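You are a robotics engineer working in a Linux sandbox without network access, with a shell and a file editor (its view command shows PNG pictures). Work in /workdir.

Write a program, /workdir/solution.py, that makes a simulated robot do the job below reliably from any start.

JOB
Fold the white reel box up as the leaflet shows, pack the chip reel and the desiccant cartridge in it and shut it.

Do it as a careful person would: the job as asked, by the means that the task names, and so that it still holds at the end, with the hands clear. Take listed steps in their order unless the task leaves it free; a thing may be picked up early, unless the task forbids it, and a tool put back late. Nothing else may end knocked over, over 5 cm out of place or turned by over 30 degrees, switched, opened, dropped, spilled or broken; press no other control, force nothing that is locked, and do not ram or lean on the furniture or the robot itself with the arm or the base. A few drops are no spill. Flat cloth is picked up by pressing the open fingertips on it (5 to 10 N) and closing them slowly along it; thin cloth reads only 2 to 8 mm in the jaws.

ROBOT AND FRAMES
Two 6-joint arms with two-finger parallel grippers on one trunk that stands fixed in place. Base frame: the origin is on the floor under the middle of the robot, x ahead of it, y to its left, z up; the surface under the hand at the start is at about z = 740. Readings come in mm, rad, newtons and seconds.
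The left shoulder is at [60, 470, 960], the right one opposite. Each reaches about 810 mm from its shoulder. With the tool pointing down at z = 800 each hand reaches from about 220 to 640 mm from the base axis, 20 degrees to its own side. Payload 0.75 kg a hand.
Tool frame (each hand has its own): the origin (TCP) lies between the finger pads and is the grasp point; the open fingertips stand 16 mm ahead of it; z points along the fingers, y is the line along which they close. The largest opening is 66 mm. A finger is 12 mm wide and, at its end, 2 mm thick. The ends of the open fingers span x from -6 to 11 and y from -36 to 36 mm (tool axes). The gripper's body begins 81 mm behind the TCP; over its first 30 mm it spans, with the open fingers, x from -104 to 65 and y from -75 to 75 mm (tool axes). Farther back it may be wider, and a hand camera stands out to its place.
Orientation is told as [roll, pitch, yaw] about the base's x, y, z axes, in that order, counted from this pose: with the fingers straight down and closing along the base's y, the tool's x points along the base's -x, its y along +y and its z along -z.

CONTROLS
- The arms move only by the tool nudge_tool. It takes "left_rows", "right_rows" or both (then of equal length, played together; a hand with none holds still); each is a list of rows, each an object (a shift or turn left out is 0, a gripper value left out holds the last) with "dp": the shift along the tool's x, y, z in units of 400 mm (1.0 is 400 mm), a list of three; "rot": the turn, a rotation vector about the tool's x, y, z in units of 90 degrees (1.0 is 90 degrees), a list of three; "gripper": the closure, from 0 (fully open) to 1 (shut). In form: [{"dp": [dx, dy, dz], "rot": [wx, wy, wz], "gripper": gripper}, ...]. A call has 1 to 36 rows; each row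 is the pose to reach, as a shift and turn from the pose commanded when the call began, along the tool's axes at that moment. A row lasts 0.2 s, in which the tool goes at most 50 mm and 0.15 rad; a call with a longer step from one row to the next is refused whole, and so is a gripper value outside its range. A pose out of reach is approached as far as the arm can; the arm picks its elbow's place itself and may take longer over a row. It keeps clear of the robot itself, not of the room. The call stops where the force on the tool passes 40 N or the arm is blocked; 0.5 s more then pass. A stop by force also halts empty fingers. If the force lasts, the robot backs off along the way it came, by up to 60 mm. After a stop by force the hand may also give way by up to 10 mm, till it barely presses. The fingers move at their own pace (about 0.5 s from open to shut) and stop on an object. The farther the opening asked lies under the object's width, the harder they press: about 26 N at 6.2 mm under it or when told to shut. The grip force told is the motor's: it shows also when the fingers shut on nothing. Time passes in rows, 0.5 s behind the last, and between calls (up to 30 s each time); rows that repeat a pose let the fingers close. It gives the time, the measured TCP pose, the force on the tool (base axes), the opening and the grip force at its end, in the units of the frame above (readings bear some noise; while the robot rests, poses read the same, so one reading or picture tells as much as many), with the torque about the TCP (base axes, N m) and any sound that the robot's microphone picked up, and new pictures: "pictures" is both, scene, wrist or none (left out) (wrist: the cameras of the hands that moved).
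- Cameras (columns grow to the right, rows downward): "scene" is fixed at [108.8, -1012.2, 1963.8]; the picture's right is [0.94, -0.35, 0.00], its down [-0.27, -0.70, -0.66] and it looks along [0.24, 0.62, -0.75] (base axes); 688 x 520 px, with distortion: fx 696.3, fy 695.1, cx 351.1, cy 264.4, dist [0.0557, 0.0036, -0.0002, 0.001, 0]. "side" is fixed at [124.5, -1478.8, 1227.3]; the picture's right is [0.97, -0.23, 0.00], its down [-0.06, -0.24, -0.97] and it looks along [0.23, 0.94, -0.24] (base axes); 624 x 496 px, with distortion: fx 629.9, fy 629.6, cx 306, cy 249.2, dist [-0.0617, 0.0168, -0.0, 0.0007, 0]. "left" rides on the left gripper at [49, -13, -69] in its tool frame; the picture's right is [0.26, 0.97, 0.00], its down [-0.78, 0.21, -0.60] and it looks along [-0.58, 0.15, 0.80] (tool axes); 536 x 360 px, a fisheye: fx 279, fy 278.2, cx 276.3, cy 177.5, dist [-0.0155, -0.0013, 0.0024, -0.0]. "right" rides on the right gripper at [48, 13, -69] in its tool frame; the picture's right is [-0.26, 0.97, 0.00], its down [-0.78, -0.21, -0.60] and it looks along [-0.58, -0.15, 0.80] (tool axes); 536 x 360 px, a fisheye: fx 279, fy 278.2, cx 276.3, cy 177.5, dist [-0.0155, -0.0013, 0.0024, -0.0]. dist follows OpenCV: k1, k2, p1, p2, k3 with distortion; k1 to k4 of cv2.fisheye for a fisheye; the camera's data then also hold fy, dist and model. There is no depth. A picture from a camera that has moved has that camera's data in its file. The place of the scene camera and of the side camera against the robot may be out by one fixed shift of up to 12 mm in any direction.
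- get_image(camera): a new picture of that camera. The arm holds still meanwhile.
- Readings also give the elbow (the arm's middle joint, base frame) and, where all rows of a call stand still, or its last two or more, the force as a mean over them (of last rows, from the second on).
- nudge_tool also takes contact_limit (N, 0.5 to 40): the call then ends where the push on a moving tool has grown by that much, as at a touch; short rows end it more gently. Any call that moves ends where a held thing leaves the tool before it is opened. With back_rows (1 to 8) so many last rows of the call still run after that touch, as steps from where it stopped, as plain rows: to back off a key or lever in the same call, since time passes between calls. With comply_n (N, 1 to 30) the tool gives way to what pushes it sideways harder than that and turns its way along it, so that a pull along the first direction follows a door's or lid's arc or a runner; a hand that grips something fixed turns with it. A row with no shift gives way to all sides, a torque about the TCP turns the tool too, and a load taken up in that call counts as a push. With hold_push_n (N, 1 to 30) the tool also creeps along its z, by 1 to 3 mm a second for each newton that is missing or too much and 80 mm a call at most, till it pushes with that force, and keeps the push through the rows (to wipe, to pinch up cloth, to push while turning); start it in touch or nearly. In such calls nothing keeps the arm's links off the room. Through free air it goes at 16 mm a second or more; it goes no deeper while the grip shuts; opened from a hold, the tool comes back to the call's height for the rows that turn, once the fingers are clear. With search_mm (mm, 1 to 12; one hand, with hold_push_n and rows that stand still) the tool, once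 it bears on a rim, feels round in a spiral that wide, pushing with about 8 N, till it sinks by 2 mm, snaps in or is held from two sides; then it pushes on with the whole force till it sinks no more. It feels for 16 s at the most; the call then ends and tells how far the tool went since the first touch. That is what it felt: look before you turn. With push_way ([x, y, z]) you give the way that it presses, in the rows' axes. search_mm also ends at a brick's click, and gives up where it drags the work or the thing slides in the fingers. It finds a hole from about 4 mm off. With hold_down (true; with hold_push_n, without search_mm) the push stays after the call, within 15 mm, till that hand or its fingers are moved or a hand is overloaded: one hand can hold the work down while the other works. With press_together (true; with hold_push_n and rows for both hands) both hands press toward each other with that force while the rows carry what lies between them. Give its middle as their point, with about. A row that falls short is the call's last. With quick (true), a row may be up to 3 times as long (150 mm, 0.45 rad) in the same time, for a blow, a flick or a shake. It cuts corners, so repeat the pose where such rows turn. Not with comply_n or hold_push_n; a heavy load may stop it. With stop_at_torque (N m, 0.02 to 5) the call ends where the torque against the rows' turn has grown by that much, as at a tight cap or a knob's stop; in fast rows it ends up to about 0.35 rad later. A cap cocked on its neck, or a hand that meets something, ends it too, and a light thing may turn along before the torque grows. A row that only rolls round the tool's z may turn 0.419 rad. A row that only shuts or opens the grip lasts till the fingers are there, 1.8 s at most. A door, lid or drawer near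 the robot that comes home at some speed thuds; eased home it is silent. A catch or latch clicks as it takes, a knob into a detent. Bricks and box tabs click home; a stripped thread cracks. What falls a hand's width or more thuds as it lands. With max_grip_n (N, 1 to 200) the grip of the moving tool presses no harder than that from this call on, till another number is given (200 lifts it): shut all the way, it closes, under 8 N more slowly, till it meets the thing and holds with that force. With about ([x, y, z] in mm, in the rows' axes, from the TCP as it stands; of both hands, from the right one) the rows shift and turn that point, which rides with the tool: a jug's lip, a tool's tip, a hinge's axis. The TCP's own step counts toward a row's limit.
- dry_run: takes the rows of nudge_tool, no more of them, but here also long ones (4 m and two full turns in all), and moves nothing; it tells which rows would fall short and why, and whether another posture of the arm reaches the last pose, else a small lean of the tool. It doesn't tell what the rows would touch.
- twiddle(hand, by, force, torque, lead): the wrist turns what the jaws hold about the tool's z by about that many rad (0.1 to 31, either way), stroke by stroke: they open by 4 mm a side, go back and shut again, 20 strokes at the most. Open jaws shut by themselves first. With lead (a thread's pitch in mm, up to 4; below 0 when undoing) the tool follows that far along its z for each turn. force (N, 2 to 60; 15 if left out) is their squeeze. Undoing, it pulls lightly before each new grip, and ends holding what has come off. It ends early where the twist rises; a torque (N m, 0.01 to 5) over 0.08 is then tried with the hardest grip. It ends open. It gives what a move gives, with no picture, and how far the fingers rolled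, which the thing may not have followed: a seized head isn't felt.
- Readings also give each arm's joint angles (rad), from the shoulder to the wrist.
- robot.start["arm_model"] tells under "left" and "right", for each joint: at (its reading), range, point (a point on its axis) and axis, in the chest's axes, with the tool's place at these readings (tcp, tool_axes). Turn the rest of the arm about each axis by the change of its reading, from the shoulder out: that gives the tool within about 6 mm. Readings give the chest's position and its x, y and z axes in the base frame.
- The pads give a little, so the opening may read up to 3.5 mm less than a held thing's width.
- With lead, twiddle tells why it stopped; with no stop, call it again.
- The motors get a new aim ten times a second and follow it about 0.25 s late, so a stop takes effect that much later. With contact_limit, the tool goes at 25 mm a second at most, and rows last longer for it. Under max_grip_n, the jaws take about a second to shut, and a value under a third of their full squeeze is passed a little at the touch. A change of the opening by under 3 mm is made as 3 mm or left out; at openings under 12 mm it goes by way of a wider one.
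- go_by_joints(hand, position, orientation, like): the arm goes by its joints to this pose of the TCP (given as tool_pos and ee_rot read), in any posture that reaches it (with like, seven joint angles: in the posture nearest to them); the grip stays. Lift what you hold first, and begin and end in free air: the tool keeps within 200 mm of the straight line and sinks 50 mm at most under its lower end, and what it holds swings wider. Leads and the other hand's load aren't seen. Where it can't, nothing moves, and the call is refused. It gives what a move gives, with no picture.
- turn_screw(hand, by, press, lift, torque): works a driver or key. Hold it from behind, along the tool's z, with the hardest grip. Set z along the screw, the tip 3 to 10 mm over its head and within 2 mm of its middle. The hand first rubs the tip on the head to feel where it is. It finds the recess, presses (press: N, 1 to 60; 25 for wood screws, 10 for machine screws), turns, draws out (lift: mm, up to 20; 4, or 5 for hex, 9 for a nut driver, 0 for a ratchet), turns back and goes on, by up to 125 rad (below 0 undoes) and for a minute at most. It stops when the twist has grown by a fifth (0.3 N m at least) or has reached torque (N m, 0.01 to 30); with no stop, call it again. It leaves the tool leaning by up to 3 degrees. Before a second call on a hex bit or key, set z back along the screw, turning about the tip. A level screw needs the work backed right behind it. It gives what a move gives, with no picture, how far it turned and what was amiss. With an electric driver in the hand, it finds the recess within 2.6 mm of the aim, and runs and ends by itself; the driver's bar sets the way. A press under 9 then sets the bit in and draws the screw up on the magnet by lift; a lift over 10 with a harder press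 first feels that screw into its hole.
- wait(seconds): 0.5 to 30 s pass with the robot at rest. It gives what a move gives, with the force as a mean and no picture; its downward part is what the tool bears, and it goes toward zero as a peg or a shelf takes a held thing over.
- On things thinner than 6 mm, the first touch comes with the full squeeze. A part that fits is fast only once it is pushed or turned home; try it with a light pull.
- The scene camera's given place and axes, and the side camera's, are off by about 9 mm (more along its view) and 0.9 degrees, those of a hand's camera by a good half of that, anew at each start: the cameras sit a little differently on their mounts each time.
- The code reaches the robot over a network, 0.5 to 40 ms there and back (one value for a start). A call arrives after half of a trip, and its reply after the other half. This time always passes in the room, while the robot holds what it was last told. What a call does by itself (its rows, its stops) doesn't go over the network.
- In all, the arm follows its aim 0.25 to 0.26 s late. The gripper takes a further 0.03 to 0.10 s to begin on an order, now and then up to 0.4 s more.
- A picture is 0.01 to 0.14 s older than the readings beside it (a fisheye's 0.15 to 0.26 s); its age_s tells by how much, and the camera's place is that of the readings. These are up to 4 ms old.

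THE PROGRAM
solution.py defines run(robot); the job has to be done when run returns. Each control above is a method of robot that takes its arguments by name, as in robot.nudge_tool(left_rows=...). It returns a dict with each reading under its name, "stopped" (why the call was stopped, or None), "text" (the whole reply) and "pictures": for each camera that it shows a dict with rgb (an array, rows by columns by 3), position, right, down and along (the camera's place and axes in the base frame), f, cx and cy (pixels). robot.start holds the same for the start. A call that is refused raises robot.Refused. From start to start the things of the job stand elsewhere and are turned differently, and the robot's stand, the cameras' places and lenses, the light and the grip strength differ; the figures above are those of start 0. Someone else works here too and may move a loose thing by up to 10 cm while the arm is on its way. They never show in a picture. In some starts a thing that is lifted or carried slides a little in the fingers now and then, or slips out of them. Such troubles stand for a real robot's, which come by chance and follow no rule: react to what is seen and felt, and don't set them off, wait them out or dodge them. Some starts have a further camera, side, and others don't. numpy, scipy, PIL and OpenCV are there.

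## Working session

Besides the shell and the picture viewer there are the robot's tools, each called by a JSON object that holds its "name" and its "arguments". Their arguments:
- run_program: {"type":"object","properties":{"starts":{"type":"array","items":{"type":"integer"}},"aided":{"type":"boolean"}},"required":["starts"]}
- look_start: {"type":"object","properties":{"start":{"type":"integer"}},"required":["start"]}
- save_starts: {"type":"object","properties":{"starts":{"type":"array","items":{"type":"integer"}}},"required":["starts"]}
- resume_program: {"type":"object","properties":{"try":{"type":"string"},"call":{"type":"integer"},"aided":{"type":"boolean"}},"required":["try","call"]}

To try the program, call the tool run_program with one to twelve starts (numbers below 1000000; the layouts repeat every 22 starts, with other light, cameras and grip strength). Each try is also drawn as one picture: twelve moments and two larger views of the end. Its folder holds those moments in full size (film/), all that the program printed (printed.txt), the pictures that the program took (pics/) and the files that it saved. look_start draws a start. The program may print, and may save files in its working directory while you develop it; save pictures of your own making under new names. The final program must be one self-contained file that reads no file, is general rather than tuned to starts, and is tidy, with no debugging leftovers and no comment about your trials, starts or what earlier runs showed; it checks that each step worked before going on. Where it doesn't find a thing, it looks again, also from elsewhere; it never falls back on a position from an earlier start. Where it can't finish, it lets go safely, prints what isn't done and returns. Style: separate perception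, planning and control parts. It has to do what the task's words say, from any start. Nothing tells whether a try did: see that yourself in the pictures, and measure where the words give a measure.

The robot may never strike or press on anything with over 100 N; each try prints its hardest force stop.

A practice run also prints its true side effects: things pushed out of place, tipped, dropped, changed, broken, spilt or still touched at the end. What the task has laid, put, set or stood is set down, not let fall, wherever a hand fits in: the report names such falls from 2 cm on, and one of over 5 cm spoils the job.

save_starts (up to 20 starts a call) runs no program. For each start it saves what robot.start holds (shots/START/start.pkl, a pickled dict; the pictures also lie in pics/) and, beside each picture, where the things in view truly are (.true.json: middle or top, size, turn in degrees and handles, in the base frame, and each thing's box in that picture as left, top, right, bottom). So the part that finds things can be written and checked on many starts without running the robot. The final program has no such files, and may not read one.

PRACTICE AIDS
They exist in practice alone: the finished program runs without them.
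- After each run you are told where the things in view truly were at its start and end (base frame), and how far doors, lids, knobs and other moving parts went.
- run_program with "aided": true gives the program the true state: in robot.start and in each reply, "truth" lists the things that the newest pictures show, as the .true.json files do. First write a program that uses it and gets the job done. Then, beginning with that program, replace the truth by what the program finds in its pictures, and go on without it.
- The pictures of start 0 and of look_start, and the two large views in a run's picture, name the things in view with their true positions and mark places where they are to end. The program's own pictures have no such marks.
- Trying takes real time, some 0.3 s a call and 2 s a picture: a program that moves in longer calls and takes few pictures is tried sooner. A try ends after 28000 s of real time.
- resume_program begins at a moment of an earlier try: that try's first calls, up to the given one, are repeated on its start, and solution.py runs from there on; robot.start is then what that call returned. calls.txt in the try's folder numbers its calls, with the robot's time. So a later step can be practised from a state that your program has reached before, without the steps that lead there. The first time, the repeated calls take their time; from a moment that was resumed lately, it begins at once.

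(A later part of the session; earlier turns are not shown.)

View /workdir/v/leaf.png

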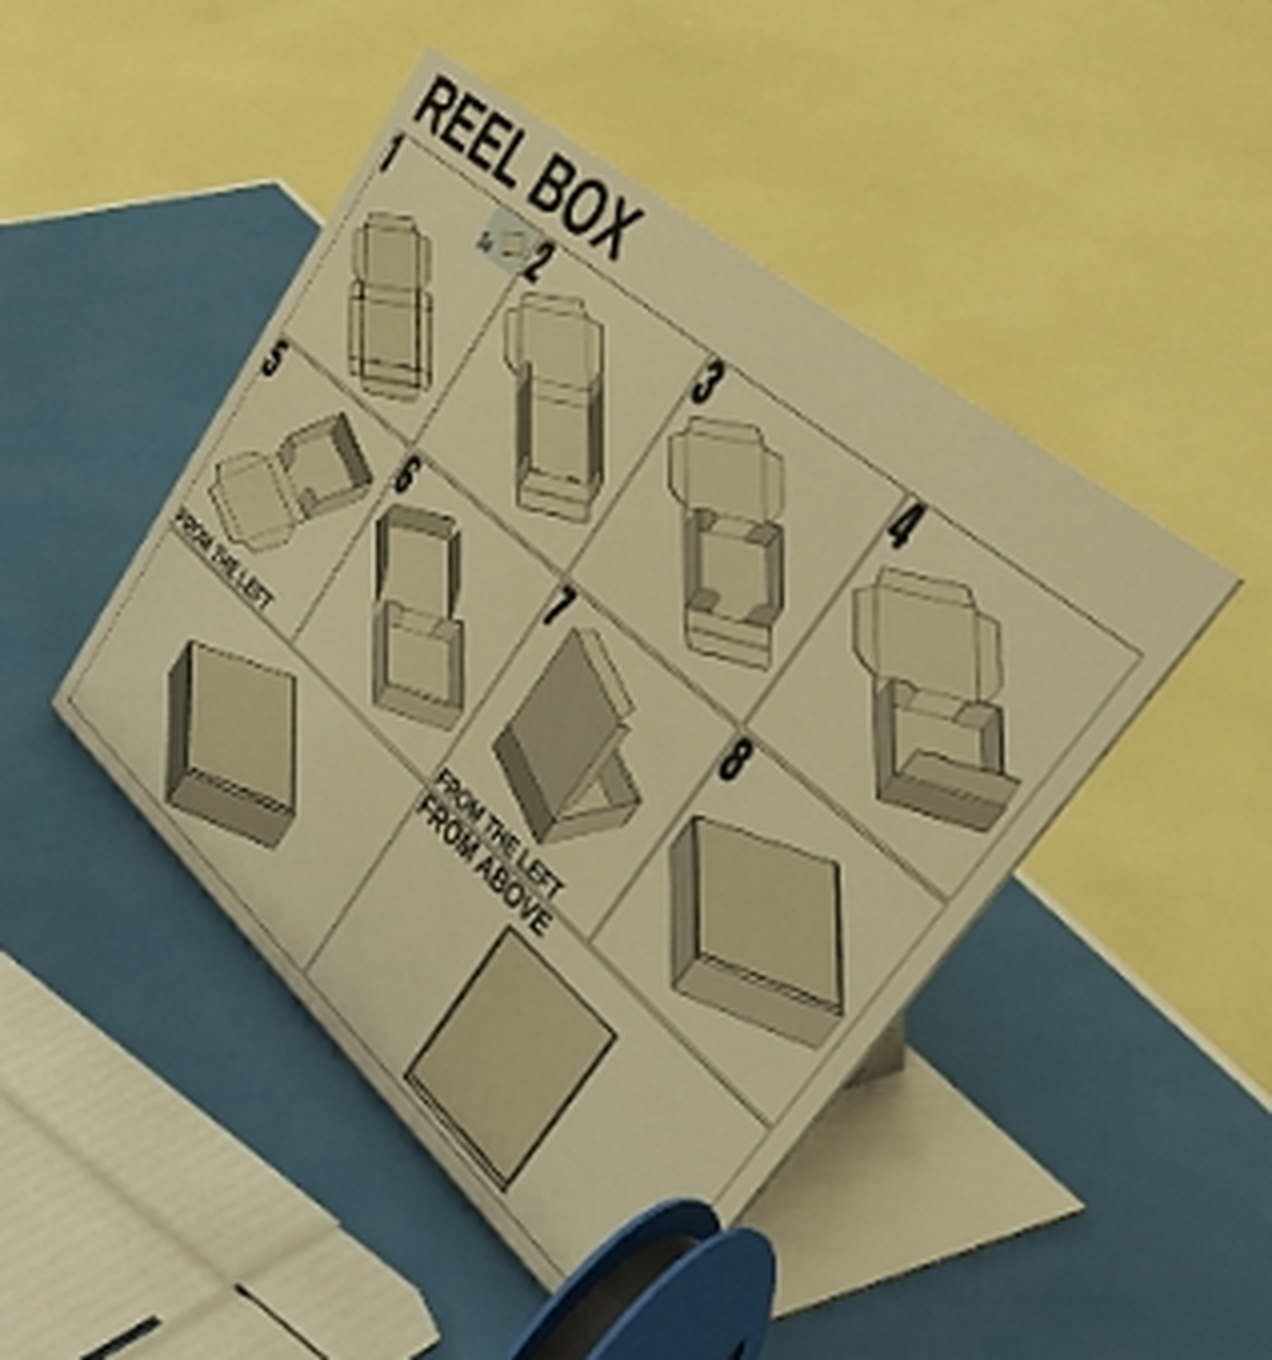

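View /workdir/v/scenes1.png

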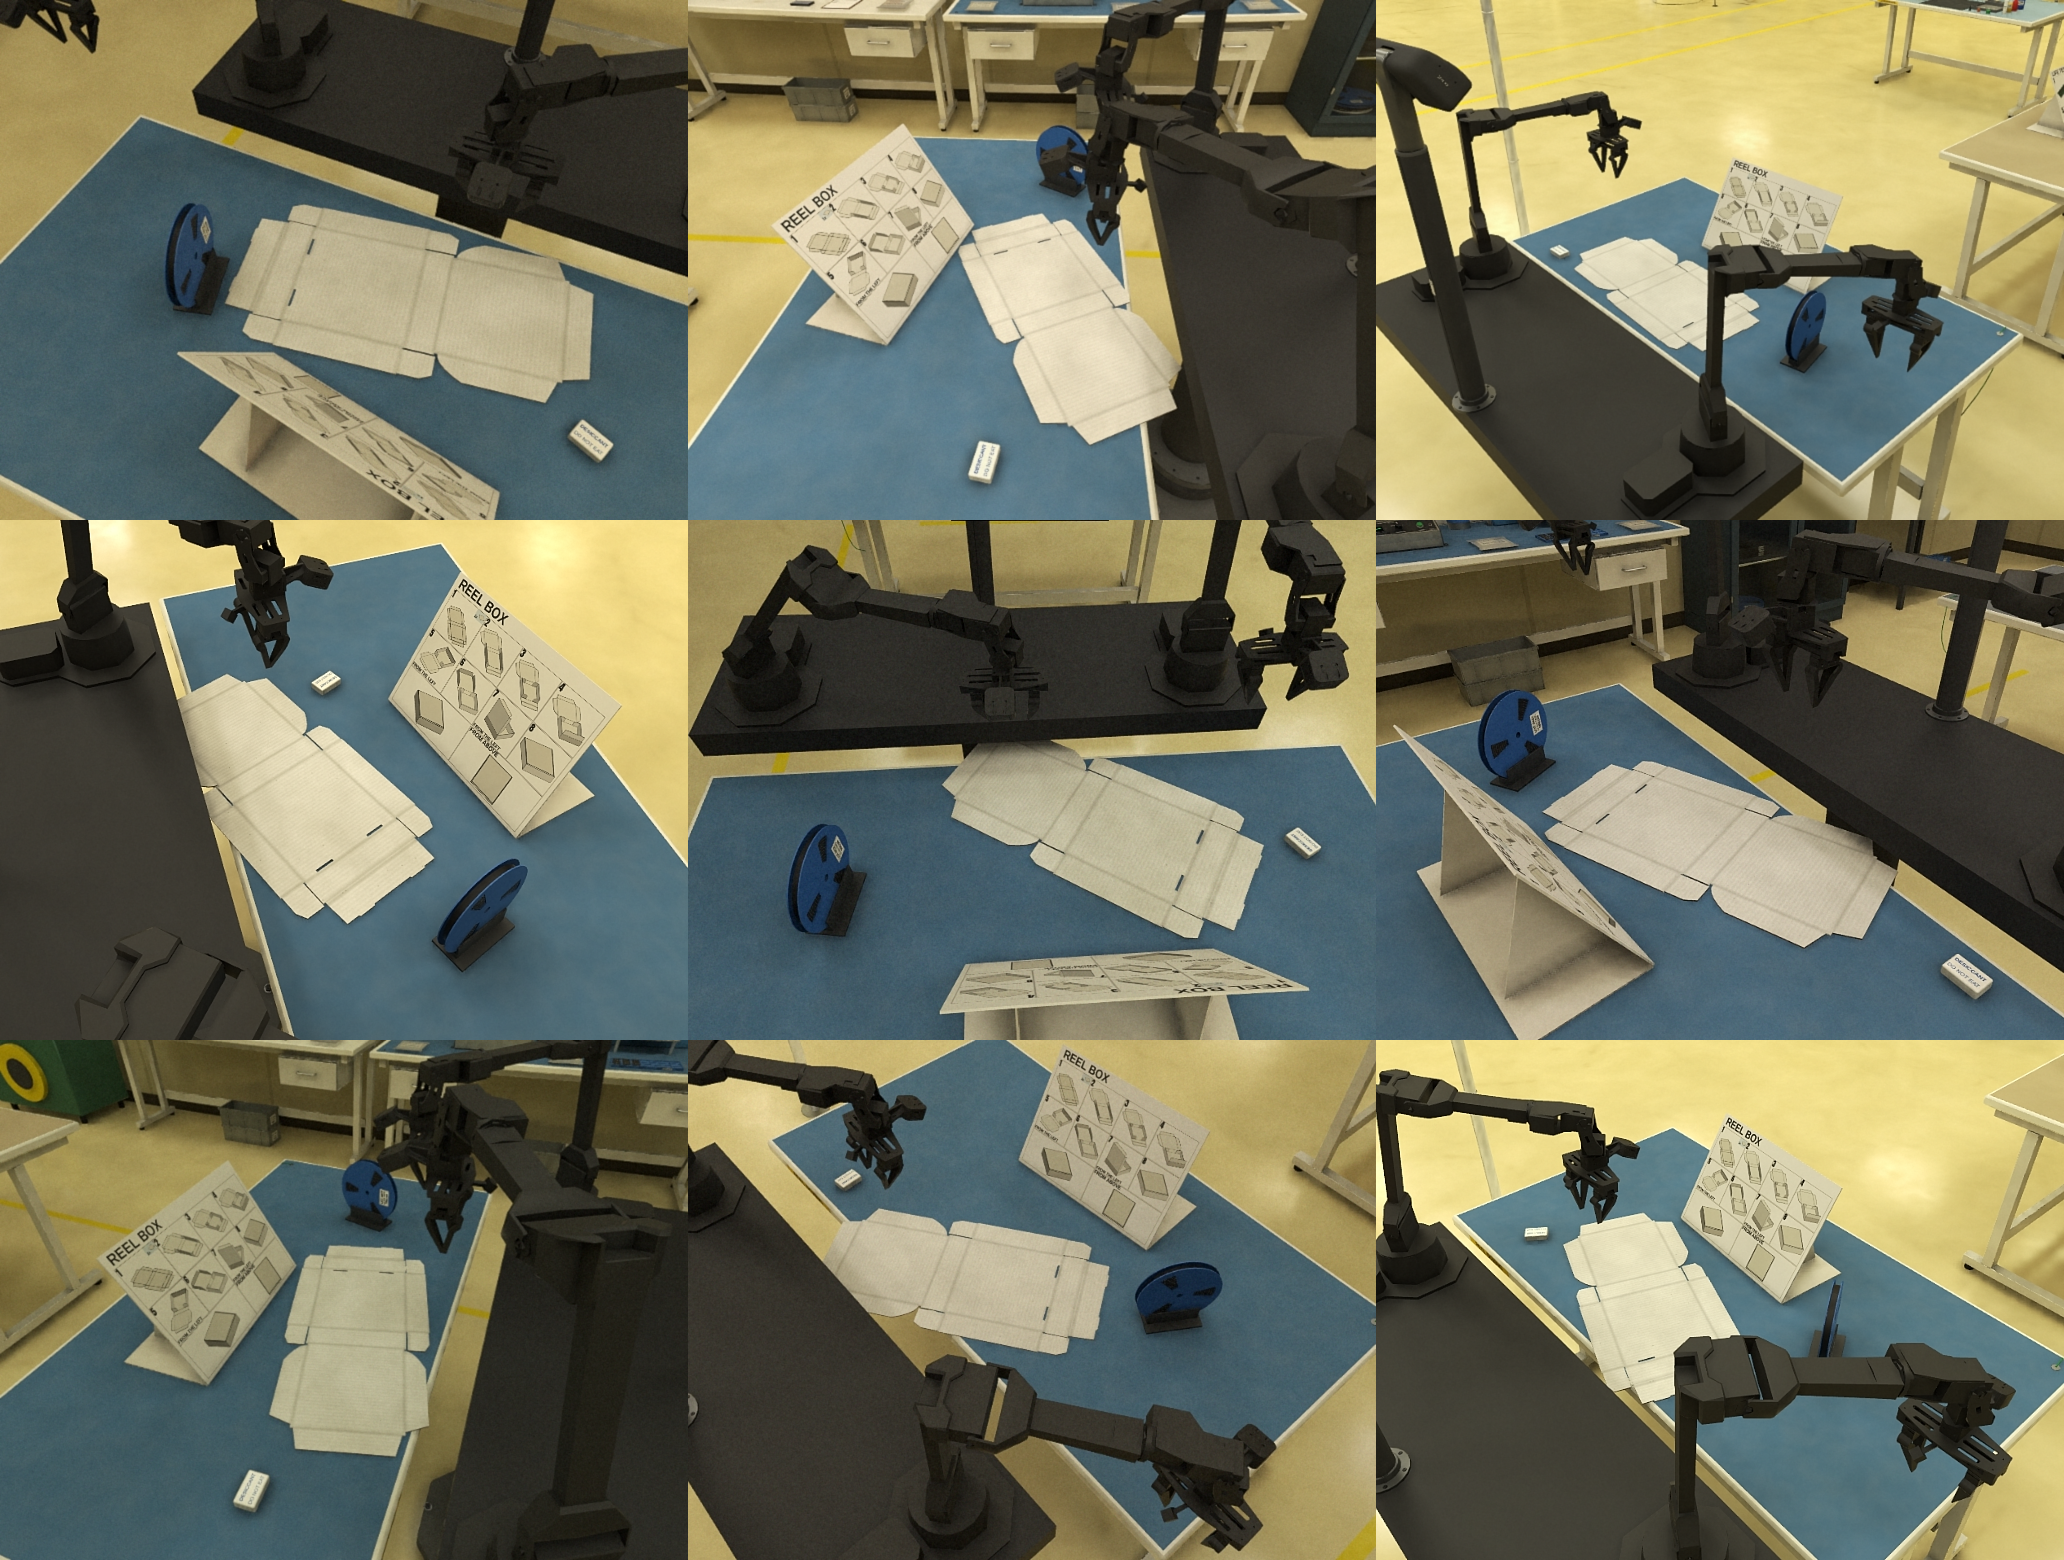

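```bash
mkdir -p /workdir/dev; cd /workdir/dev; cat > base.py <<'E'
import numpy as np, cv2, json, pickle, math, time
from scipy.spatial.transform import Rotation as Rot
R0=np.diag([-1.,1.,-1.])
def rpy2R(r): return Rot.from_euler('xyz',r).as_matrix()@R0
def R2rpy(R): return Rot.from_matrix(R@R0).as_euler('xyz')
def unit(v): v=np.asarray(v,float); return v/np.linalg.norm(v)
class Cam:
    def __init__(s,p):
        s.p=np.array(p['position'],float); R=np.array([p['right'],p['down'],p['along']],float)
        u,_,vt=np.linalg.svd(R); s.R=u@vt
        s.f=np.array([p['f'],p.get('fy',p['f'])]); s.c=np.array([p['cx'],p['cy']]); s.d=np.array(p.get('dist',[0]*5),float); s.fish=p.get('model')=='fisheye'
        s.rgb=p.get('rgb')
    def proj(s,P):
        P=np.asarray(P,float); q=(P-s.p)@s.R.T
        if s.fish:
            r=np.hypot(q[...,0],q[...,1])+1e-9; t=np.arctan2(r,q[...,2]); t2=t*t; k=s.d
            td=t*(1+t2*(k[0]+t2*(k[1]+t2*(k[2]+t2*k[3]))))
            return q[...,:2]*(td/r)[...,None]*s.f+s.c
        z=np.maximum(q[...,2],1e-3); x=q[...,0]/z; y=q[...,1]/z; r2=np.minimum(x*x+y*y,2.0); k1,k2,p1,p2,k3=s.d
        g=1+r2*(k1+r2*(k2+r2*k3))
        return np.stack([x*g+2*p1*x*y+p2*(r2+2*x*x),y*g+p1*(r2+2*y*y)+2*p2*x*y],-1)*s.f+s.c
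    def ray(s,uv):
        m=(np.asarray(uv,float)-s.c)/s.f
        if s.fish:
            td=np.linalg.norm(m,axis=-1)+1e-9; t=td.copy(); k=s.d
            for _ in range(8):
                t2=t*t; t=td/(1+t2*(k[0]+t2*(k[1]+t2*(k[2]+t2*k[3]))))
            d=np.concatenate([m*(np.sin(t)/td)[...,None],np.cos(t)[...,None]],-1)
        else:
            k1,k2,p1,p2,k3=s.d; x,y=m[...,0].copy(),m[...,1].copy()
            for _ in range(8):
                r2=x*x+y*y; g=1+r2*(k1+r2*(k2+r2*k3))
                x,y=(m[...,0]-2*p1*x*y-p2*(r2+2*x*x))/g,(m[...,1]-p1*(r2+2*y*y)-2*p2*x*y)/g
            d=np.stack([x,y,np.ones_like(x)],-1); d/=np.linalg.norm(d,axis=-1,keepdims=True)
        return d@s.R
    def onz(s,uv,z):
        d=s.ray(uv); return s.p+d*((z-s.p[2])/d[...,2])[...,None]
def topview(cam,x0,x1,y0,y1,z,res):
    # image: rows go from x1 (top) to x0, columns from y1 (left) to y0
    xs=np.arange(x1,x0,-res); ys=np.arange(y1,y0,-res)
    P=np.stack(np.broadcast_arrays(xs[:,None],ys[None,:],np.float64(z)),-1)
    uv=cam.proj(P).astype(np.float32)
    return cv2.remap(cam.rgb,uv[...,0],uv[...,1],cv2.INTER_LINEAR)
def load_start(s):
    d=pickle.load(open(f'/workdir/shots/{s}/start.pkl','rb')); T={}
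    for c in d['pictures']:
        for t in json.load(open(f'/workdir/shots/{s}/pics/000_{c}.true.json'))['things']: T[t['name']]=t
    return d,T
E
cat > tv.py <<'E'
from base import *
ims=[]
for s in range(22):
    d,T=load_start(s); cam=Cam(d['pictures']['scene'])
    im=topview(cam,100,1000,-700,750,741,3).copy()
    for x in range(200,1000,100): cv2.line(im,(0,int((1000-x)/3)),(im.shape[1],int((1000-x)/3)),(255,0,0),1) if x%200==0 else None
    for y in range(-600,800,200): cv2.line(im,(int((750-y)/3),0),(int((750-y)/3),im.shape[0]),(255,0,0) if y else (255,255,0),1)
    cv2.putText(im,str(s),(5,25),0,0.9,(0,255,0),2)
    ims.append(im)
    print(s,d['chest position'],d['chest axes'][0],d['left_tool_pos'],d['right_tool_pos'],np.round(cam.p), np.round(Cam(d['pictures']['side']).p))
ims+= [ims[0]*0]*2
cv2.imwrite('../v/tops.png',np.vstack([np.hstack(ims[i*4:i*4+4]) for i in range(6)])[...,::-1])
E
python3 tv.py
```

```text
0 [-0.2, 0.0, 960.0] [1.0, -0.0002, 0.0] [332.3, 118.5, 1016.2] [306.3, -736.8, 1057.5] [  109. -1012.  1964.] [  124. -1479.  1227.]
1 [0.1, 0.2, 960.1] [1.0, -0.0002, 0.0] [351.3, 18.9, 969.9] [399.0, -388.6, 1026.3] [ 178. -597. 1648.] [  -12. -1179.  1410.]
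2 [0.1, 0.0, 960.0] [1.0, 0.0, 0.0] [366.6, 320.6, 999.2] [285.8, -38.5, 1057.8] [1295.  368. 1839.] [ 290. -776. 1221.]
3 [0.1, 0.0, 960.0] [1.0, -0.0002, 0.0] [281.3, 63.8, 1055.1] [258.9, -771.3, 999.6] [ 220.  625. 1451.] [ 777. 1045. 1368.]
4 [-0.0, 0.0, 959.9] [1.0, -0.0002, 0.0] [390.8, 144.6, 973.5] [295.0, -744.1, 968.5] [-332.  832. 2260.] [ 400.  897. 1136.]
5 [-0.2, -0.0, 960.0] [1.0, -0.0002, 0.0] [330.9, 122.7, 1049.5] [321.5, -145.6, 1037.0] [ 304. -677. 1411.] [   65. -1503.  1271.]
6 [-0.0, 0.0, 960.1] [1.0, -0.0002, 0.0] [376.2, 178.9, 975.5] [328.2, -129.4, 1038.7] [ 213. -734. 1428.] [ 116.  938. 1089.]
7 [-0.0, -0.0, 960.0] [1.0, -0.0002, 0.0] [351.5, 29.5, 1029.2] [412.6, -288.4, 1026.6] [  229. -1192.  1579.] [  28. -928. 1072.]
8 [0.0, 0.1, 959.9] [1.0, -0.0002, 0.0] [382.0, 166.1, 968.3] [342.8, -698.0, 1052.2] [ 154. -693. 1748.] [ 162.  911. 1191.]
9 [-0.1, -0.1, 959.9] [1.0, -0.0002, 0.0] [344.0, 74.0, 1002.3] [275.1, -760.5, 968.9] [ 975.  122. 1700.] [ 263.  748. 1262.]
10 [-0.1, 0.4, 960.1] [1.0, -0.0002, 0.0] [341.5, 86.1, 984.6] [317.6, -152.3, 1045.5] [ 408.  715. 1456.] [  46. 2048. 1400.]
11 [0.0, 0.0, 959.9] [1.0, 0.0, 0.0] [423.4, 365.5, 1064.5] [373.9, -651.3, 1013.4] [ -590. -1194.  1870.] [1125. 1109. 1449.]
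12 [0.0, 0.0, 960.0] [1.0, -0.0002, 0.0] [331.4, 122.5, 1052.6] [326.0, -714.7, 988.6] [ 175. -744. 1786.] [  202. -1454.  1451.]
13 [-0.1, -0.0, 960.2] [1.0, -0.0002, 0.0] [360.0, 472.3, 1042.7] [284.4, 39.7, 943.7] [ 999.   48. 1631.] [ 169. -719. 1203.]
14 [0.0, -0.0, 959.9] [1.0, -0.0002, 0.0] [281.9, 63.1, 1044.6] [270.1, -766.6, 1054.8] [ 842.  667. 1430.] [   34. -1127.  1171.]
15 [0.1, -0.0, 959.8] [1.0, -0.0002, 0.0] [277.5, 80.4, 1053.1] [368.6, -194.8, 1012.9] [ 194.  740. 1451.] [ 367. -902. 1155.]
16 [0.1, -0.1, 960.0] [1.0, -0.0002, 0.0] [336.2, 105.1, 1007.6] [284.0, -754.9, 1016.6] [ -85. -851. 2003.] [  172. -1140.  1172.]
17 [0.1, -0.2, 959.9] [1.0, -0.0002, 0.0] [366.3, 200.0, 993.2] [366.2, -662.1, 993.2] [-240. -884. 1839.] [ 213.  929. 1235.]
18 [-0.1, 0.0, 959.9] [1.0, -0.0002, 0.0] [341.8, 84.7, 1029.6] [389.8, -264.1, 1038.9] [ 614.  670. 1440.] [  230. -1228.  1206.]
19 [-0.0, 0.1, 960.0] [1.0, -0.0002, 0.0] [371.8, 189.8, 1002.5] [320.0, -722.4, 1024.3] [ 545. -917. 1666.] [ 400.  962. 1146.]
20 [-0.1, 0.0, 960.0] [1.0, -0.0002, 0.0] [349.0, 48.6, 1031.7] [354.8, -220.8, 1066.7] [ 104. -714. 1379.] [ 308.  818. 1155.]
21 [-0.1, 0.0, 960.0] [1.0, 0.0, 0.0] [418.9, 281.8, 1008.2] [366.3, -665.2, 1048.7] [  50. -659. 1700.] [1018.  782. 1265.]
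```

View /workdir/v/tops.png

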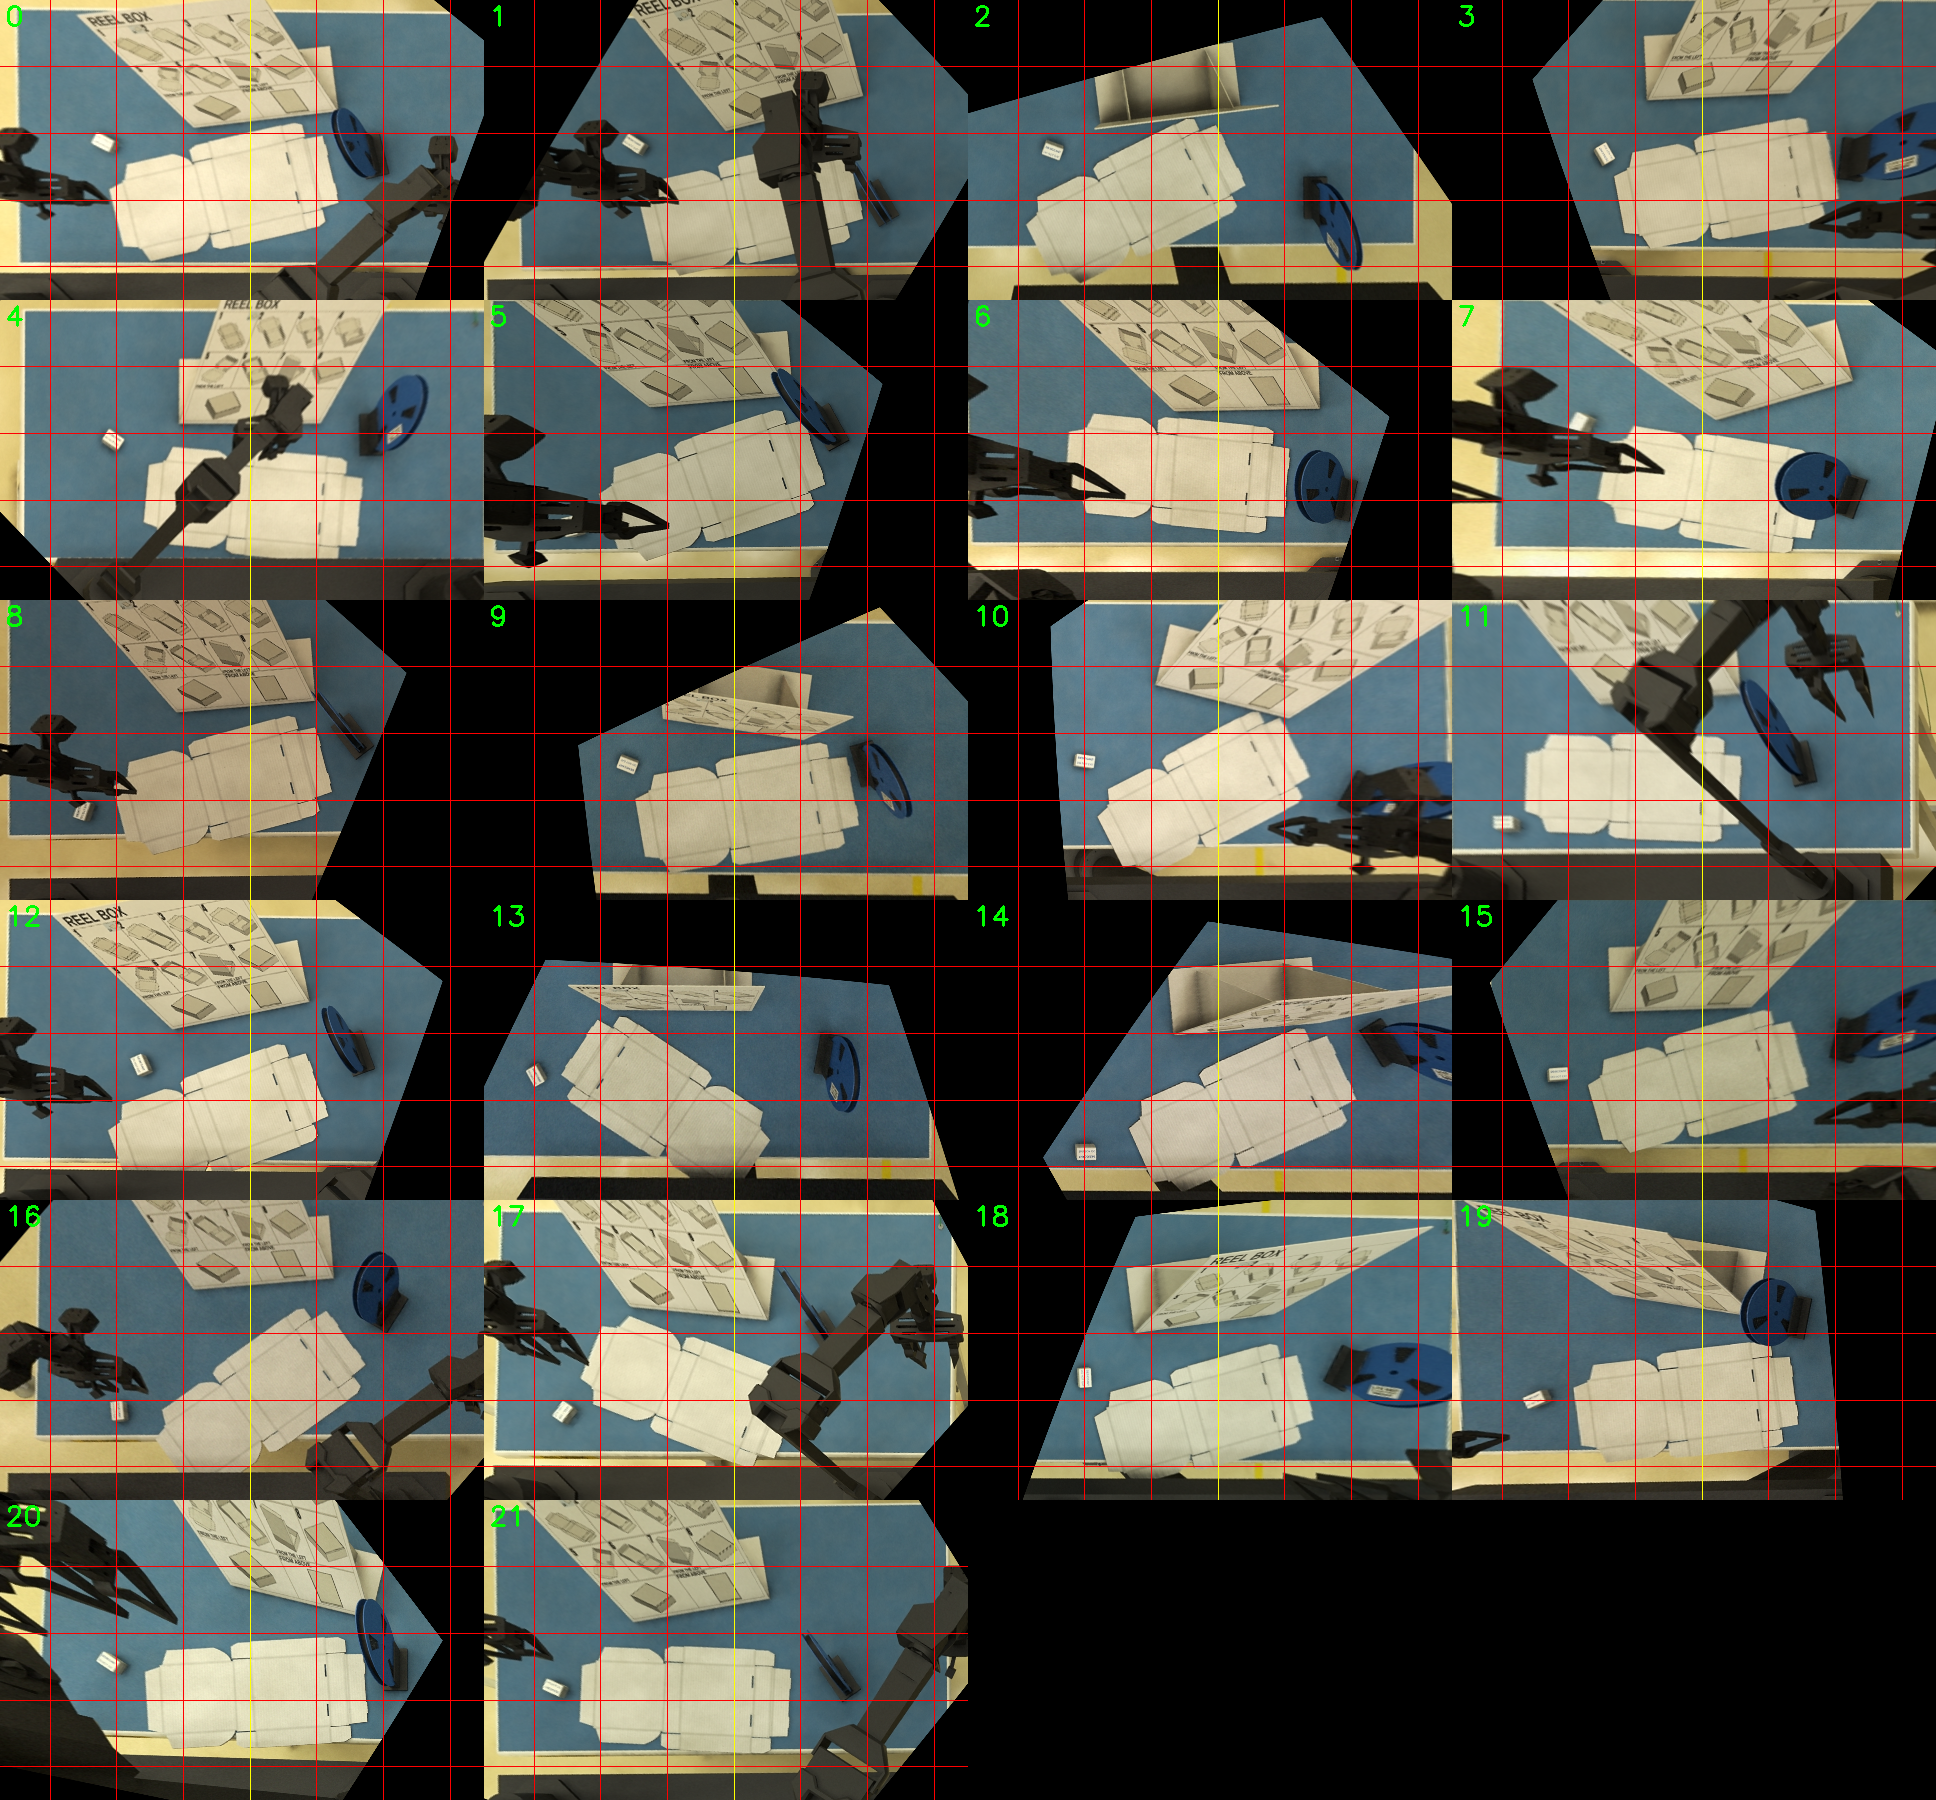

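```bash
cd /workdir/dev; cat > mot.py <<'E'
def toolR(z,ydir):
    z=unit(z); y=np.asarray(ydir,float); y=unit(y-z*(y@z)); return np.stack([np.cross(y,z),y,z],1)
def dirv(az,tilt):
    az=np.radians(az); t=np.radians(tilt); return np.array([np.sin(t)*np.cos(az),np.sin(t)*np.sin(az),-np.cos(t)])
def poseR(az,tilt,roll=0):
    """tool leaning by tilt from straight down toward azimuth az; roll 0: jaws close horizontally, camera underneath/behind"""
    a=np.radians(az)
    return toolR(dirv(az,tilt),[-np.sin(a),np.cos(a),0])@Rot.from_euler('z',np.radians(roll)).as_matrix()
class Rig:
    def __init__(s,robot):
        s.r=robot; s.last=robot.start; s.cmd={}; s.g={'left':0.,'right':0.}
        for h in('left','right'): s.cmd[h]=s.meas(h)
    def meas(s,h): return np.array(s.last[h+'_tool_pos'],float),rpy2R(s.last[h+'_ee_rot'])
    def force(s,h): return np.array(s.last[h+'_ft_force'],float)
    def joints(s,h,p,R,**k):
        s.last=s.r.go_by_joints(hand=h,position=[float(x) for x in p],orientation=[float(x) for x in R2rpy(R)],**k); s.cmd[h]=(np.array(p,float),R); return s.last
    def rows(s,h,poses):
        p0,Rc=s.cmd[h]; out=[]
        for p,R,g in poses:
            r={'dp':[float(x) for x in Rc.T@(p-p0)/400],'rot':[float(x) for x in Rot.from_matrix(Rc.T@R).as_rotvec()/(np.pi/2)]}
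            if g is not None: r['gripper']=float(g)
            out.append(r)
        return out
    def play(s,paths,**k):
        n=max(len(v) for v in paths.values())
        paths={h:list(v)+[v[-1]]*(n-len(v)) for h,v in paths.items()}
        for i in range(0,n,36):
            kk=dict(k)
            if i+36<n: kk.pop('pictures',None)
            s.last=s.r.nudge_tool(**{h+'_rows':s.rows(h,v[i:i+36]) for h,v in paths.items()},**kk)
            for h,v in paths.items(): s.cmd[h]=v[i:i+36][-1][:2]
            if s.last['stopped']:
                print('STOPPED',s.last['stopped'])
                for h in paths: s.cmd[h]=s.meas(h)
                break
        return s.last
    def line(s,h,way,step=40,ang=0.13,g=None,start=None):
        p0,Ra=start or s.cmd[h]; out=[]
        for w in way:
            p,R=np.array(w[0],float),(w[1] if w[1] is not None else Ra); gg=w[2] if len(w)>2 else g
            rv=Rot.from_matrix(Ra.T@R).as_rotvec()
            n=max(1,int(np.ceil(max(np.linalg.norm(p-p0)/step,np.linalg.norm(rv)/ang))))
            for i in range(1,n+1): out.append((p0+(p-p0)*i/n,Ra@Rot.from_rotvec(rv*i/n).as_matrix(),gg))
            p0,Ra=p,R
        return out
    def move(s,h,p,R=None,g=None,step=40,ang=0.13,hold=0,**k):
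        rows=s.line(h,[(p,R)],step,ang,g); return s.play({h:rows+[rows[-1]]*hold},**k)
    def rep(s,h,tag=''):
        p,R=s.meas(h); pc,Rc=s.cmd[h]
        print(tag,h,'t',s.last['clock'],'p',np.round(p,1),'err',np.round(p-pc,1),'rot',np.round(np.degrees(Rot.from_matrix(R@Rc.T).as_rotvec()),1),'F',np.round(s.force(h),1),'w',s.last[h+'_gripper_width'],s.last['stopped'] or '')
    def pic(s,c):
        r=s.r.get_image(camera=c); s.lastpic=r; return Cam(r['pictures'][c])
E
cat > mk.sh <<'E'
#!/bin/bash
# usage: mk.sh parts...
cd /workdir/dev; cat base.py mot.py "$@" > ../solution.py; python3 -m py_compile ../solution.py
E
chmod +x mk.sh
cat > e1.py <<'E'
def run(robot):
    g=Rig(robot)
    print(robot.start.keys())
    r=g.move('left',[380,230,1000],poseR(0,0),pictures='both'); print(r['text']); print({k:v for k,v in r.items() if k not in('text','pictures')})
    g.rep('left')
    r=g.pic('left'); print(g.lastpic['text'],g.lastpic.keys())
    # leaflet
    r=g.joints('right',[420,-200,1050],poseR(20,30)); print(r['text']); g.rep('right'); g.pic('right')
    g.joints('right',[540,-100,980],poseR(20,35)); g.rep('right'); g.pic('right')
    g.joints('right',[330,-250,1000],poseR(45,0)); g.rep('right'); g.pic('right'); g.pic('scene')
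    g.joints('left',[330,200,1000],poseR(-45,0)); g.rep('left'); g.pic('left')
    # look at each other
    g.joints('left',[400,60,900],poseR(-90,70,180)); g.rep('left')
    g.joints('right',[400,-60,900],poseR(90,70,180)); g.rep('right'); g.pic('right');g.pic('left');g.pic('scene');g.pic('side')
    r=robot.dry_run(left_rows=[{'dp':[0,0,0.1]},{'dp':[0,0,1.0]}]); print(r)
    g.move('left',[400,60,900],g=1,hold=3); g.rep('left'); g.pic('right');g.pic('left');g.pic('side')
    g.move('left',[400,60,900],poseR(-90,70,90),g=1,hold=3); g.rep('left'); g.pic('right');g.pic('side')
    g.move('left',[400,60,900],poseR(-90,70,90),g=0,hold=3); g.rep('left'); g.pic('right');g.pic('side')
E
./mk.sh e1.py
```

```text
(no output)
```

{"name": "run_program", "arguments": {"starts": [0], "aided": true}}

```text
start 0: the program ran to its end; ended at 20 s after 28 calls; force stops 0; side effects: none; picture: runs/003_start0/film.png
truly, at the start (base frame, mm): white reel box middle [437.0, -51.0, 741.0], turned 13.0 degrees; chip reel middle [527.0, -387.0, 835.0], turned 13.0 degrees; white reel box inside top [436.0, -50.0, 743.0], turned 13.0 degrees; desiccant cartridge middle [558.0, 379.0, 748.0], turned 62.0 degrees; white reel box back wall middle [406.0, 82.0, 741.0], turned to -0.0 degrees (shut 90.0, open 0.0); white reel box left back ear middle [277.0, 52.0, 741.0], turned to 0.0 degrees (shut 90.0, open 0.0); white reel box lid middle [376.0, 211.0, 741.0], turned to 0.0 degrees (shut 90.0, open 0.0); white reel box left lid wing middle [256.0, 187.0, 741.0], turned to 0.0 degrees (shut 90.0, open 0.0); white reel box right back ear middle [535.0, 112.0, 741.0], turned to 0.0 degrees (shut 90.0, open 0.0); white reel box right lid wing middle [494.0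, 242.0, 741.0], turned to 0.0 degrees (shut 90.0, open 0.0); white reel box left side middle [308.0, -81.0, 741.0], turned to 0.0 degrees (shut 90.0, open 0.0); white reel box lid flap middle [347.0, 335.0, 741.0], turned to 0.0 degrees (shut 90.0, open 0.0); white reel box right side middle [566.0, -22.0, 741.0], turned to 0.0 degrees (shut 90.0, open 0.0); white reel box front wall middle [468.0, -185.0, 741.0], turned to -0.0 degrees (shut 90.0, open 0.0); white reel box left front ear middle [339.0, -215.0, 741.0], turned to 0.0 degrees (shut 90.0, open 0.0)
truly, at the end (base frame, mm): white reel box middle [437.0, -51.0, 741.0], turned 13.0 degrees; chip reel middle [527.0, -387.0, 835.0], turned 13.0 degrees; white reel box inside top [436.0, -50.0, 743.0], turned 13.0 degrees; desiccant cartridge middle [558.0, 379.0, 748.0], turned 62.0 degrees; white reel box back wall middle [406.0, 82.0, 741.0], turned to -0.0 degrees (shut 90.0, open 0.0); white reel box left side middle [308.0, -81.0, 741.0], turned to 0.0 degrees (shut 90.0, open 0.0); white reel box left back ear middle [277.0, 52.0, 741.0], turned to 0.0 degrees (shut 90.0, open 0.0); white reel box front wall middle [468.0, -185.0, 741.0], turned to -0.0 degrees (shut 90.0, open 0.0); white reel box right back ear middle [535.0, 112.0, 741.0], turned to 0.0 degrees (shut 90.0, open 0.0); white reel box lid middle [376.0, 211.0, 741.0], turned to 0.0 degrees (shut 90.0, open 0.0); white reel box left front ear middle [339.0, -215.0, 741.0], turned to 0.0 degrees (shut 90.0, open 0.0); white reel box wall top middle [474.0, -213.0, 741.0], turned to -0.0 degrees (shut 90.0, open 0.0); white reel box right side middle [566.0, -22.0, 741.0], turned to 0.0 degrees (shut 90.0, open 0.0); white reel box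 left lid wing middle [256.0, 187.0, 741.0], turned to 0.0 degrees (shut 90.0, open 0.0); white reel box inner wall middle [481.0, -241.0, 741.0], turned to 0.0 degrees (shut 90.0, open 0.0); white reel box right lid wing middle [494.0, 242.0, 741.0], turned to 0.0 degrees (shut 90.0, open 0.0)
truly, parts that move: white reel box back wall turns from 90 (shut) to 0 (open) degrees: -0 at the start, -0 to -0 on the way, -0 at the end; white reel box left back ear turns from 90 (shut) to 0 (open) degrees: 0 at the start, 0 to 0 on the way, 0 at the end; white reel box lid turns from 90 (shut) to 0 (open) degrees: 0 at the start, 0 to 0 on the way, 0 at the end; white reel box left lid wing turns from 90 (shut) to 0 (open) degrees: 0 at the start, 0 to 0 on the way, 0 at the end; white reel box right back ear turns from 90 (shut) to 0 (open) degrees: 0 at the start, 0 to 0 on the way, 0 at the end; white reel box right lid wing turns from 90 (shut) to 0 (open) degrees: 0 at the start, 0 to 0 on the way, 0 at the end; white reel box left side turns from 90 (shut) to 0 (open) degrees: 0 at the start, 0 to 0 on the way, 0 at the end; white reel box lid flap turns from 90 (shut) to 0 (open) degrees: 0 at the start, 0 to 0 on the way, 0 at the end
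[333.0, -75.0, 741.0], 'now': 0.0, 'shut_open': [90.0, 0.0]}, {'name': 'white reel box left back ear', 'centre': [277.0, 52.0, 741.0], 'handles': [[282.0, 76.0, 741.0]], 'moves': 'turns', 'axis': [0.97, 0.23, 0.0], 'pivot': [283.0, 24.0, 741.0], 'now': 0.0, 'shut_open': [90.0, 0.0]}, {'name': 'white reel box front wall', 'centre': [468.0, -185.0, 741.0], 'moves': 'turns', 'axis': [-0.97, -0.23, 0.0], 'pivot': [462.0, -160.0, 741.0], 'now': -0.0, 'shut_open': [90.0, 0.0]}, {'name': 'white reel box right back ear', 'centre': [535.0, 112.0, 741.0], 'handles': [[525.0, 132.0, 741.0]], 'moves': 'turns', 'axis': [0.97, 0.23, 0.0], 'pivot': [542.0, 84.0, 741.0], 'now': 0.0, 'shut_open': [90.0, 0.0]}, {'name': 'white reel box left front ear', 'centre': [339.0, -215.0, 741.0], 'handles': [[354.0, -235.0, 741.0]], 'moves': 'turns', 'axis': [-0.97, -0.23, 0.0], 'pivot': [332.0, -187.0, 741.0], 'now': 0.0, 'shut_open': [90.0, 0.0]}, {'name': 'white reel box lid', 'centre': [376.0, 211.0, 741.0], 'moves': 'turns', 'axis': [0.97, 0.23, 0.0], 'pivot': [400.0, 107.0, 741.0], 'now': 0.0, 'shut_open': [90.0, 0.0]}, {'name': 'white reel box wall top', 'centre': [474.0, -213.0, 741.0], 'moves': 'turns', 'axis': [-0.97, -0.23, 0.0], 'pivot': [474.0, -210.0, 741.0], 'now': -0.0, 'shut_open': [90.0, 0.0]}, {'name': 'white reel box right side', 'centre': [566.0, -22.0, 741.0], 'moves': 'turns', 'axis': [0.23, -0.97, 0.0], 'pivot': [541.0, -27.0, 741.0], 'now': 0.0, 'shut_open': [90.0, 0.0]}, {'name': 'white reel box left lid wing', 'centre': [256.0, 187.0, 741.0], 'handles': [[239.0, 195.0, 741.0]], 'moves': 'turns', 'axis': [-0.23, 0.97, 0.0], 'pivot': [277.0, 188.0, 741.0], 'now': 0.0, 'shut_open': [90.0, 0.0]}, {'name': 'white reel box inner wall', 'centre': [481.0, -241.0, 741.0], 'handles':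 [[485.0, -258.0, 741.0]], 'moves': 'turns', 'axis': [-0.97, -0.23, 0.0], 'pivot': [475.0, -216.0, 741.0], 'now': 0.0, 'shut_open': [90.0, 0.0]}, {'name': 'white reel box right lid wing', 'centre': [494.0, 242.0, 741.0], 'handles': [[506.0, 257.0, 741.0]], 'moves': 'turns', 'axis': [0.23, -0.97, 0.0], 'pivot': [475.0, 234.0, 741.0], 'now': 0.0, 'shut_open': [90.0, 0.0]}], 'pictures': {}}
 left t 14.9 p [398.6  60.3 896.7] err [-1.4  0.3 -3.3] rot [ 0.5  0.2 -0.2] F [1.2 0.2 2.5] w 0.0 
 left t 18.6 p [398.8  60.5 893.5] err [-1.2  0.5 -6.5] rot [ 0.6  0.1 -0.2] F [ 0.7 -0.7  0.4] w 0.0 
 left t 20.4 p [398.3  60.7 893.1] err [-1.7  0.7 -6.9] rot [ 0.7  0.1 -0.3] F [-0.9  0.1  2. ] w 65.5
```

```bash
cd /workdir/runs/003_start0; ls . pics film; cut -c1-420 printed.txt | head -90; cat calls.txt | head -8 | cut -c1-200
```

```text
.:
calls.txt
film
film.png
pics
printed.txt
solution.py

film:
00_0s.png
01_1s.png
02_1s.png
03_7s.png
04_7s.png
05_7s.png
06_13s.png
07_13s.png
08_13s.png
09_19s.png
10_19s.png
11_20s.png

pics:
000_left.json
000_left.png
000_right.json
000_right.png
000_scene.json
000_scene.png
000_side.json
000_side.png
001_left.json
001_left.png
001_scene.json
001_scene.png
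002_left.json
002_left.png
004_right.json
004_right.png
006_right.json
006_right.png
009_right.json
009_right.png
010_scene.json
010_scene.png
012_left.json
012_left.png
016_right.json
016_right.png
017_left.json
017_left.png
018_scene.json
018_scene.png
019_side.json
019_side.png
022_right.json
022_right.png
023_left.json
023_left.png
024_side.json
024_side.png
027_right.json
027_right.png
028_side.json
028_side.png
030_right.json
030_right.png
031_side.json
031_side.png
dict_keys(['stopped', 'text', 'clock', 'left_tool_pos', 'left_ee_rot', 'left_ft_force', 'left_moment', 'left_gripper_width', 'left_gripper_force', 'left_joint angles', 'left_elbow', 'right_tool_pos', 'right_ee_rot', 'right_ft_force', 'right_moment', 'right_gripper_width', 'right_gripper_force', 'right_joint angles', 'right_elbow', 'chest position', 'chest axes', 'truth', 'pictures', 'arm_model'])
clock: 1.4
left_tool_pos: [384.0, 230.3, 993.3]
left_ee_rot: [0.007, 0.016, 0.007]
left_ft_force: [8.7, -5.9, 2.3]
left_moment: [0.17, 0.12, -0.01]
left_gripper_width: 65.9
left_gripper_force: 0.1
left_joint angles: [0.635, 0.175, 0.0, 1.571, 0.003, 1.414, 0.641]
left_elbow: [149.1, 403.9, 1245.0]
right_tool_pos: [306.4, -736.7, 1057.5]
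right_ee_rot: [0.021, 0.023, -0.004]
right_ft_force: [1.0, -1.1, -0.4]
right_moment: [0.07, 0.05, 0.02]
right_gripper_width: 65.9
right_gripper_force: 0.0
right_joint angles: [-0.824, 0.031, 0.0, 1.541, -0.003, 1.599, -0.82]
right_elbow: [106.8, -521.2, 1257.9]
left joints allow a turn about the tool's z of: [3.665, -2.269]
chest position: [-0.2, 0.0, 960.0]
chest axes: [[1.0, 0.0, 0.0], [0.0, 1.0, 0.0], [0.0, 0.0, 1.0]]
{'stopped': None, 'clock': 1.4, 'left_tool_pos': [384.0, 230.3, 993.3], 'left_ee_rot': [0.007, 0.016, 0.007], 'left_ft_force': [8.7, -5.9, 2.3], 'left_moment': [0.17, 0.12, -0.01], 'left_gripper_width': 65.9, 'left_gripper_force': 0.1, 'left_joint angles': [0.635, 0.175, 0.0, 1.571, 0.003, 1.414, 0.641], 'left_elbow': [149.1, 403.9, 1245.0], 'right_tool_pos': [306.4, -736.7, 1057.5], 'right_ee_rot': [0.021, 0.023, -0
 left t 1.4 p [384.  230.3 993.3] err [ 4.   0.3 -6.7] rot [0.4 0.9 0.4] F [ 8.7 -5.9  2.3] w 65.9 
taken dict_keys(['stopped', 'text', 'taken', 'truth', 'pictures'])
clock: 3.8
left_tool_pos: [383.6, 230.4, 993.1]
left_ee_rot: [0.007, 0.015, 0.005]
left_ft_force: [9.2, -6.5, 1.6]
left_moment: [0.17, 0.15, -0.01]
left_gripper_width: 65.9
left_gripper_force: 0.0
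left_joint angles: [0.635, 0.175, 0.0, 1.573, 0.005, 1.414, 0.639]
left_elbow: [149.1, 403.9, 1245.0]
right_tool_pos: [420.4, -199.6, 1037.4]
right_ee_rot: [-0.016, -0.492, 0.356]
right_ft_force: [7.3, 5.6, 2.2]
right_moment: [-0.1, 0.25, -0.04]
right_gripper_width: 65.9
right_gripper_force: 0.1
right_joint angles: [0.726, 0.021, 0.0, 1.702, -0.225, 0.974, 0.457]
right_elbow: [109.1, -426.0, 1258.9]
chest position: [-0.2, 0.0, 960.0]
chest axes: [[1.0, 0.0, 0.0], [0.0, 1.0, 0.0], [0.0, 0.0, 1.0]]
 right t 3.8 p [ 420.4 -199.6 1037.4] err [  0.4   0.4 -12.6] rot [-1.4  1.4 -0. ] F [7.3 5.6 2.2] w 65.9 
 right t 5.2 p [ 535.3 -101.8  969.3] err [ -4.7  -1.8 -10.7] rot [-1.   1.3  0. ] F [-7.2 -6.9 -0.9] w 65.9 
 right t 6.5 p [ 331.2 -248.   992. ] err [ 1.2  2.  -8. ] rot [-0.8  0.8 -0.1] F [6.6 5.3 0. ] w 65.9 
 left t 7.7 p [330.6 199.5 989.6] err [  0.6  -0.5 -10.4] rot [1.  1.3 0.2] F [ 7.8 -7.2  1.4] w 65.9 
 left t 10.4 p [398.5  60.2 896.7] err [-1.5  0.2 -3.3] rot [ 0.5 -0.2 -0.5] F [1.1 0.4 3.1] w 65.9 
 right t 13.1 p [398.4 -60.5 895.4] err [-1.6 -0.5 -4.6] rot [-0.6  0.   0.6] F [ 2.  -0.6  2.7] w 65.9 
{'stopped': None, 'text': 'left hand would fall short: row 2 (row 2: joint 2 at its end (1 is at the shoulder); short by 143.0 mm and 0.0 rad; no clear posture reaches the last pose from here)', 'left hand would fall short': 'row 2 (row 2: joint 2 at its end (1 is at the shoulder); short by 143.0 mm and 0.0 rad; no clear posture reaches the last pose from here)', 'truth': [{'name': 'white reel box', 'centre': [437.0,
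 left t 14.9 p [398.6  60.3 896.7] err [-1.4  0.3 -3.3] rot [ 0.5  0.2 -0.2] F [1.2 0.2 2.5] w 0.0 
 left t 18.6 p [398.8  60.5 893.5] err [-1.2  0.5 -6.5] rot [ 0.6  0.1 -0.2] F [ 0.7 -0.7  0.4] w 0.0 
 left t 20.4 p [398.3  60.7 893.1] err [-1.7  0.7 -6.9] rot [ 0.7  0.1 -0.3] F [-0.9  0.1  2. ] w 65.5 
1 1.4 s nudge_tool
2 1.4 s get_image
3 3.8 s go_by_joints
4 3.8 s get_image
5 5.2 s go_by_joints
6 5.2 s get_image
7 6.5 s go_by_joints
8 6.5 s get_image
```

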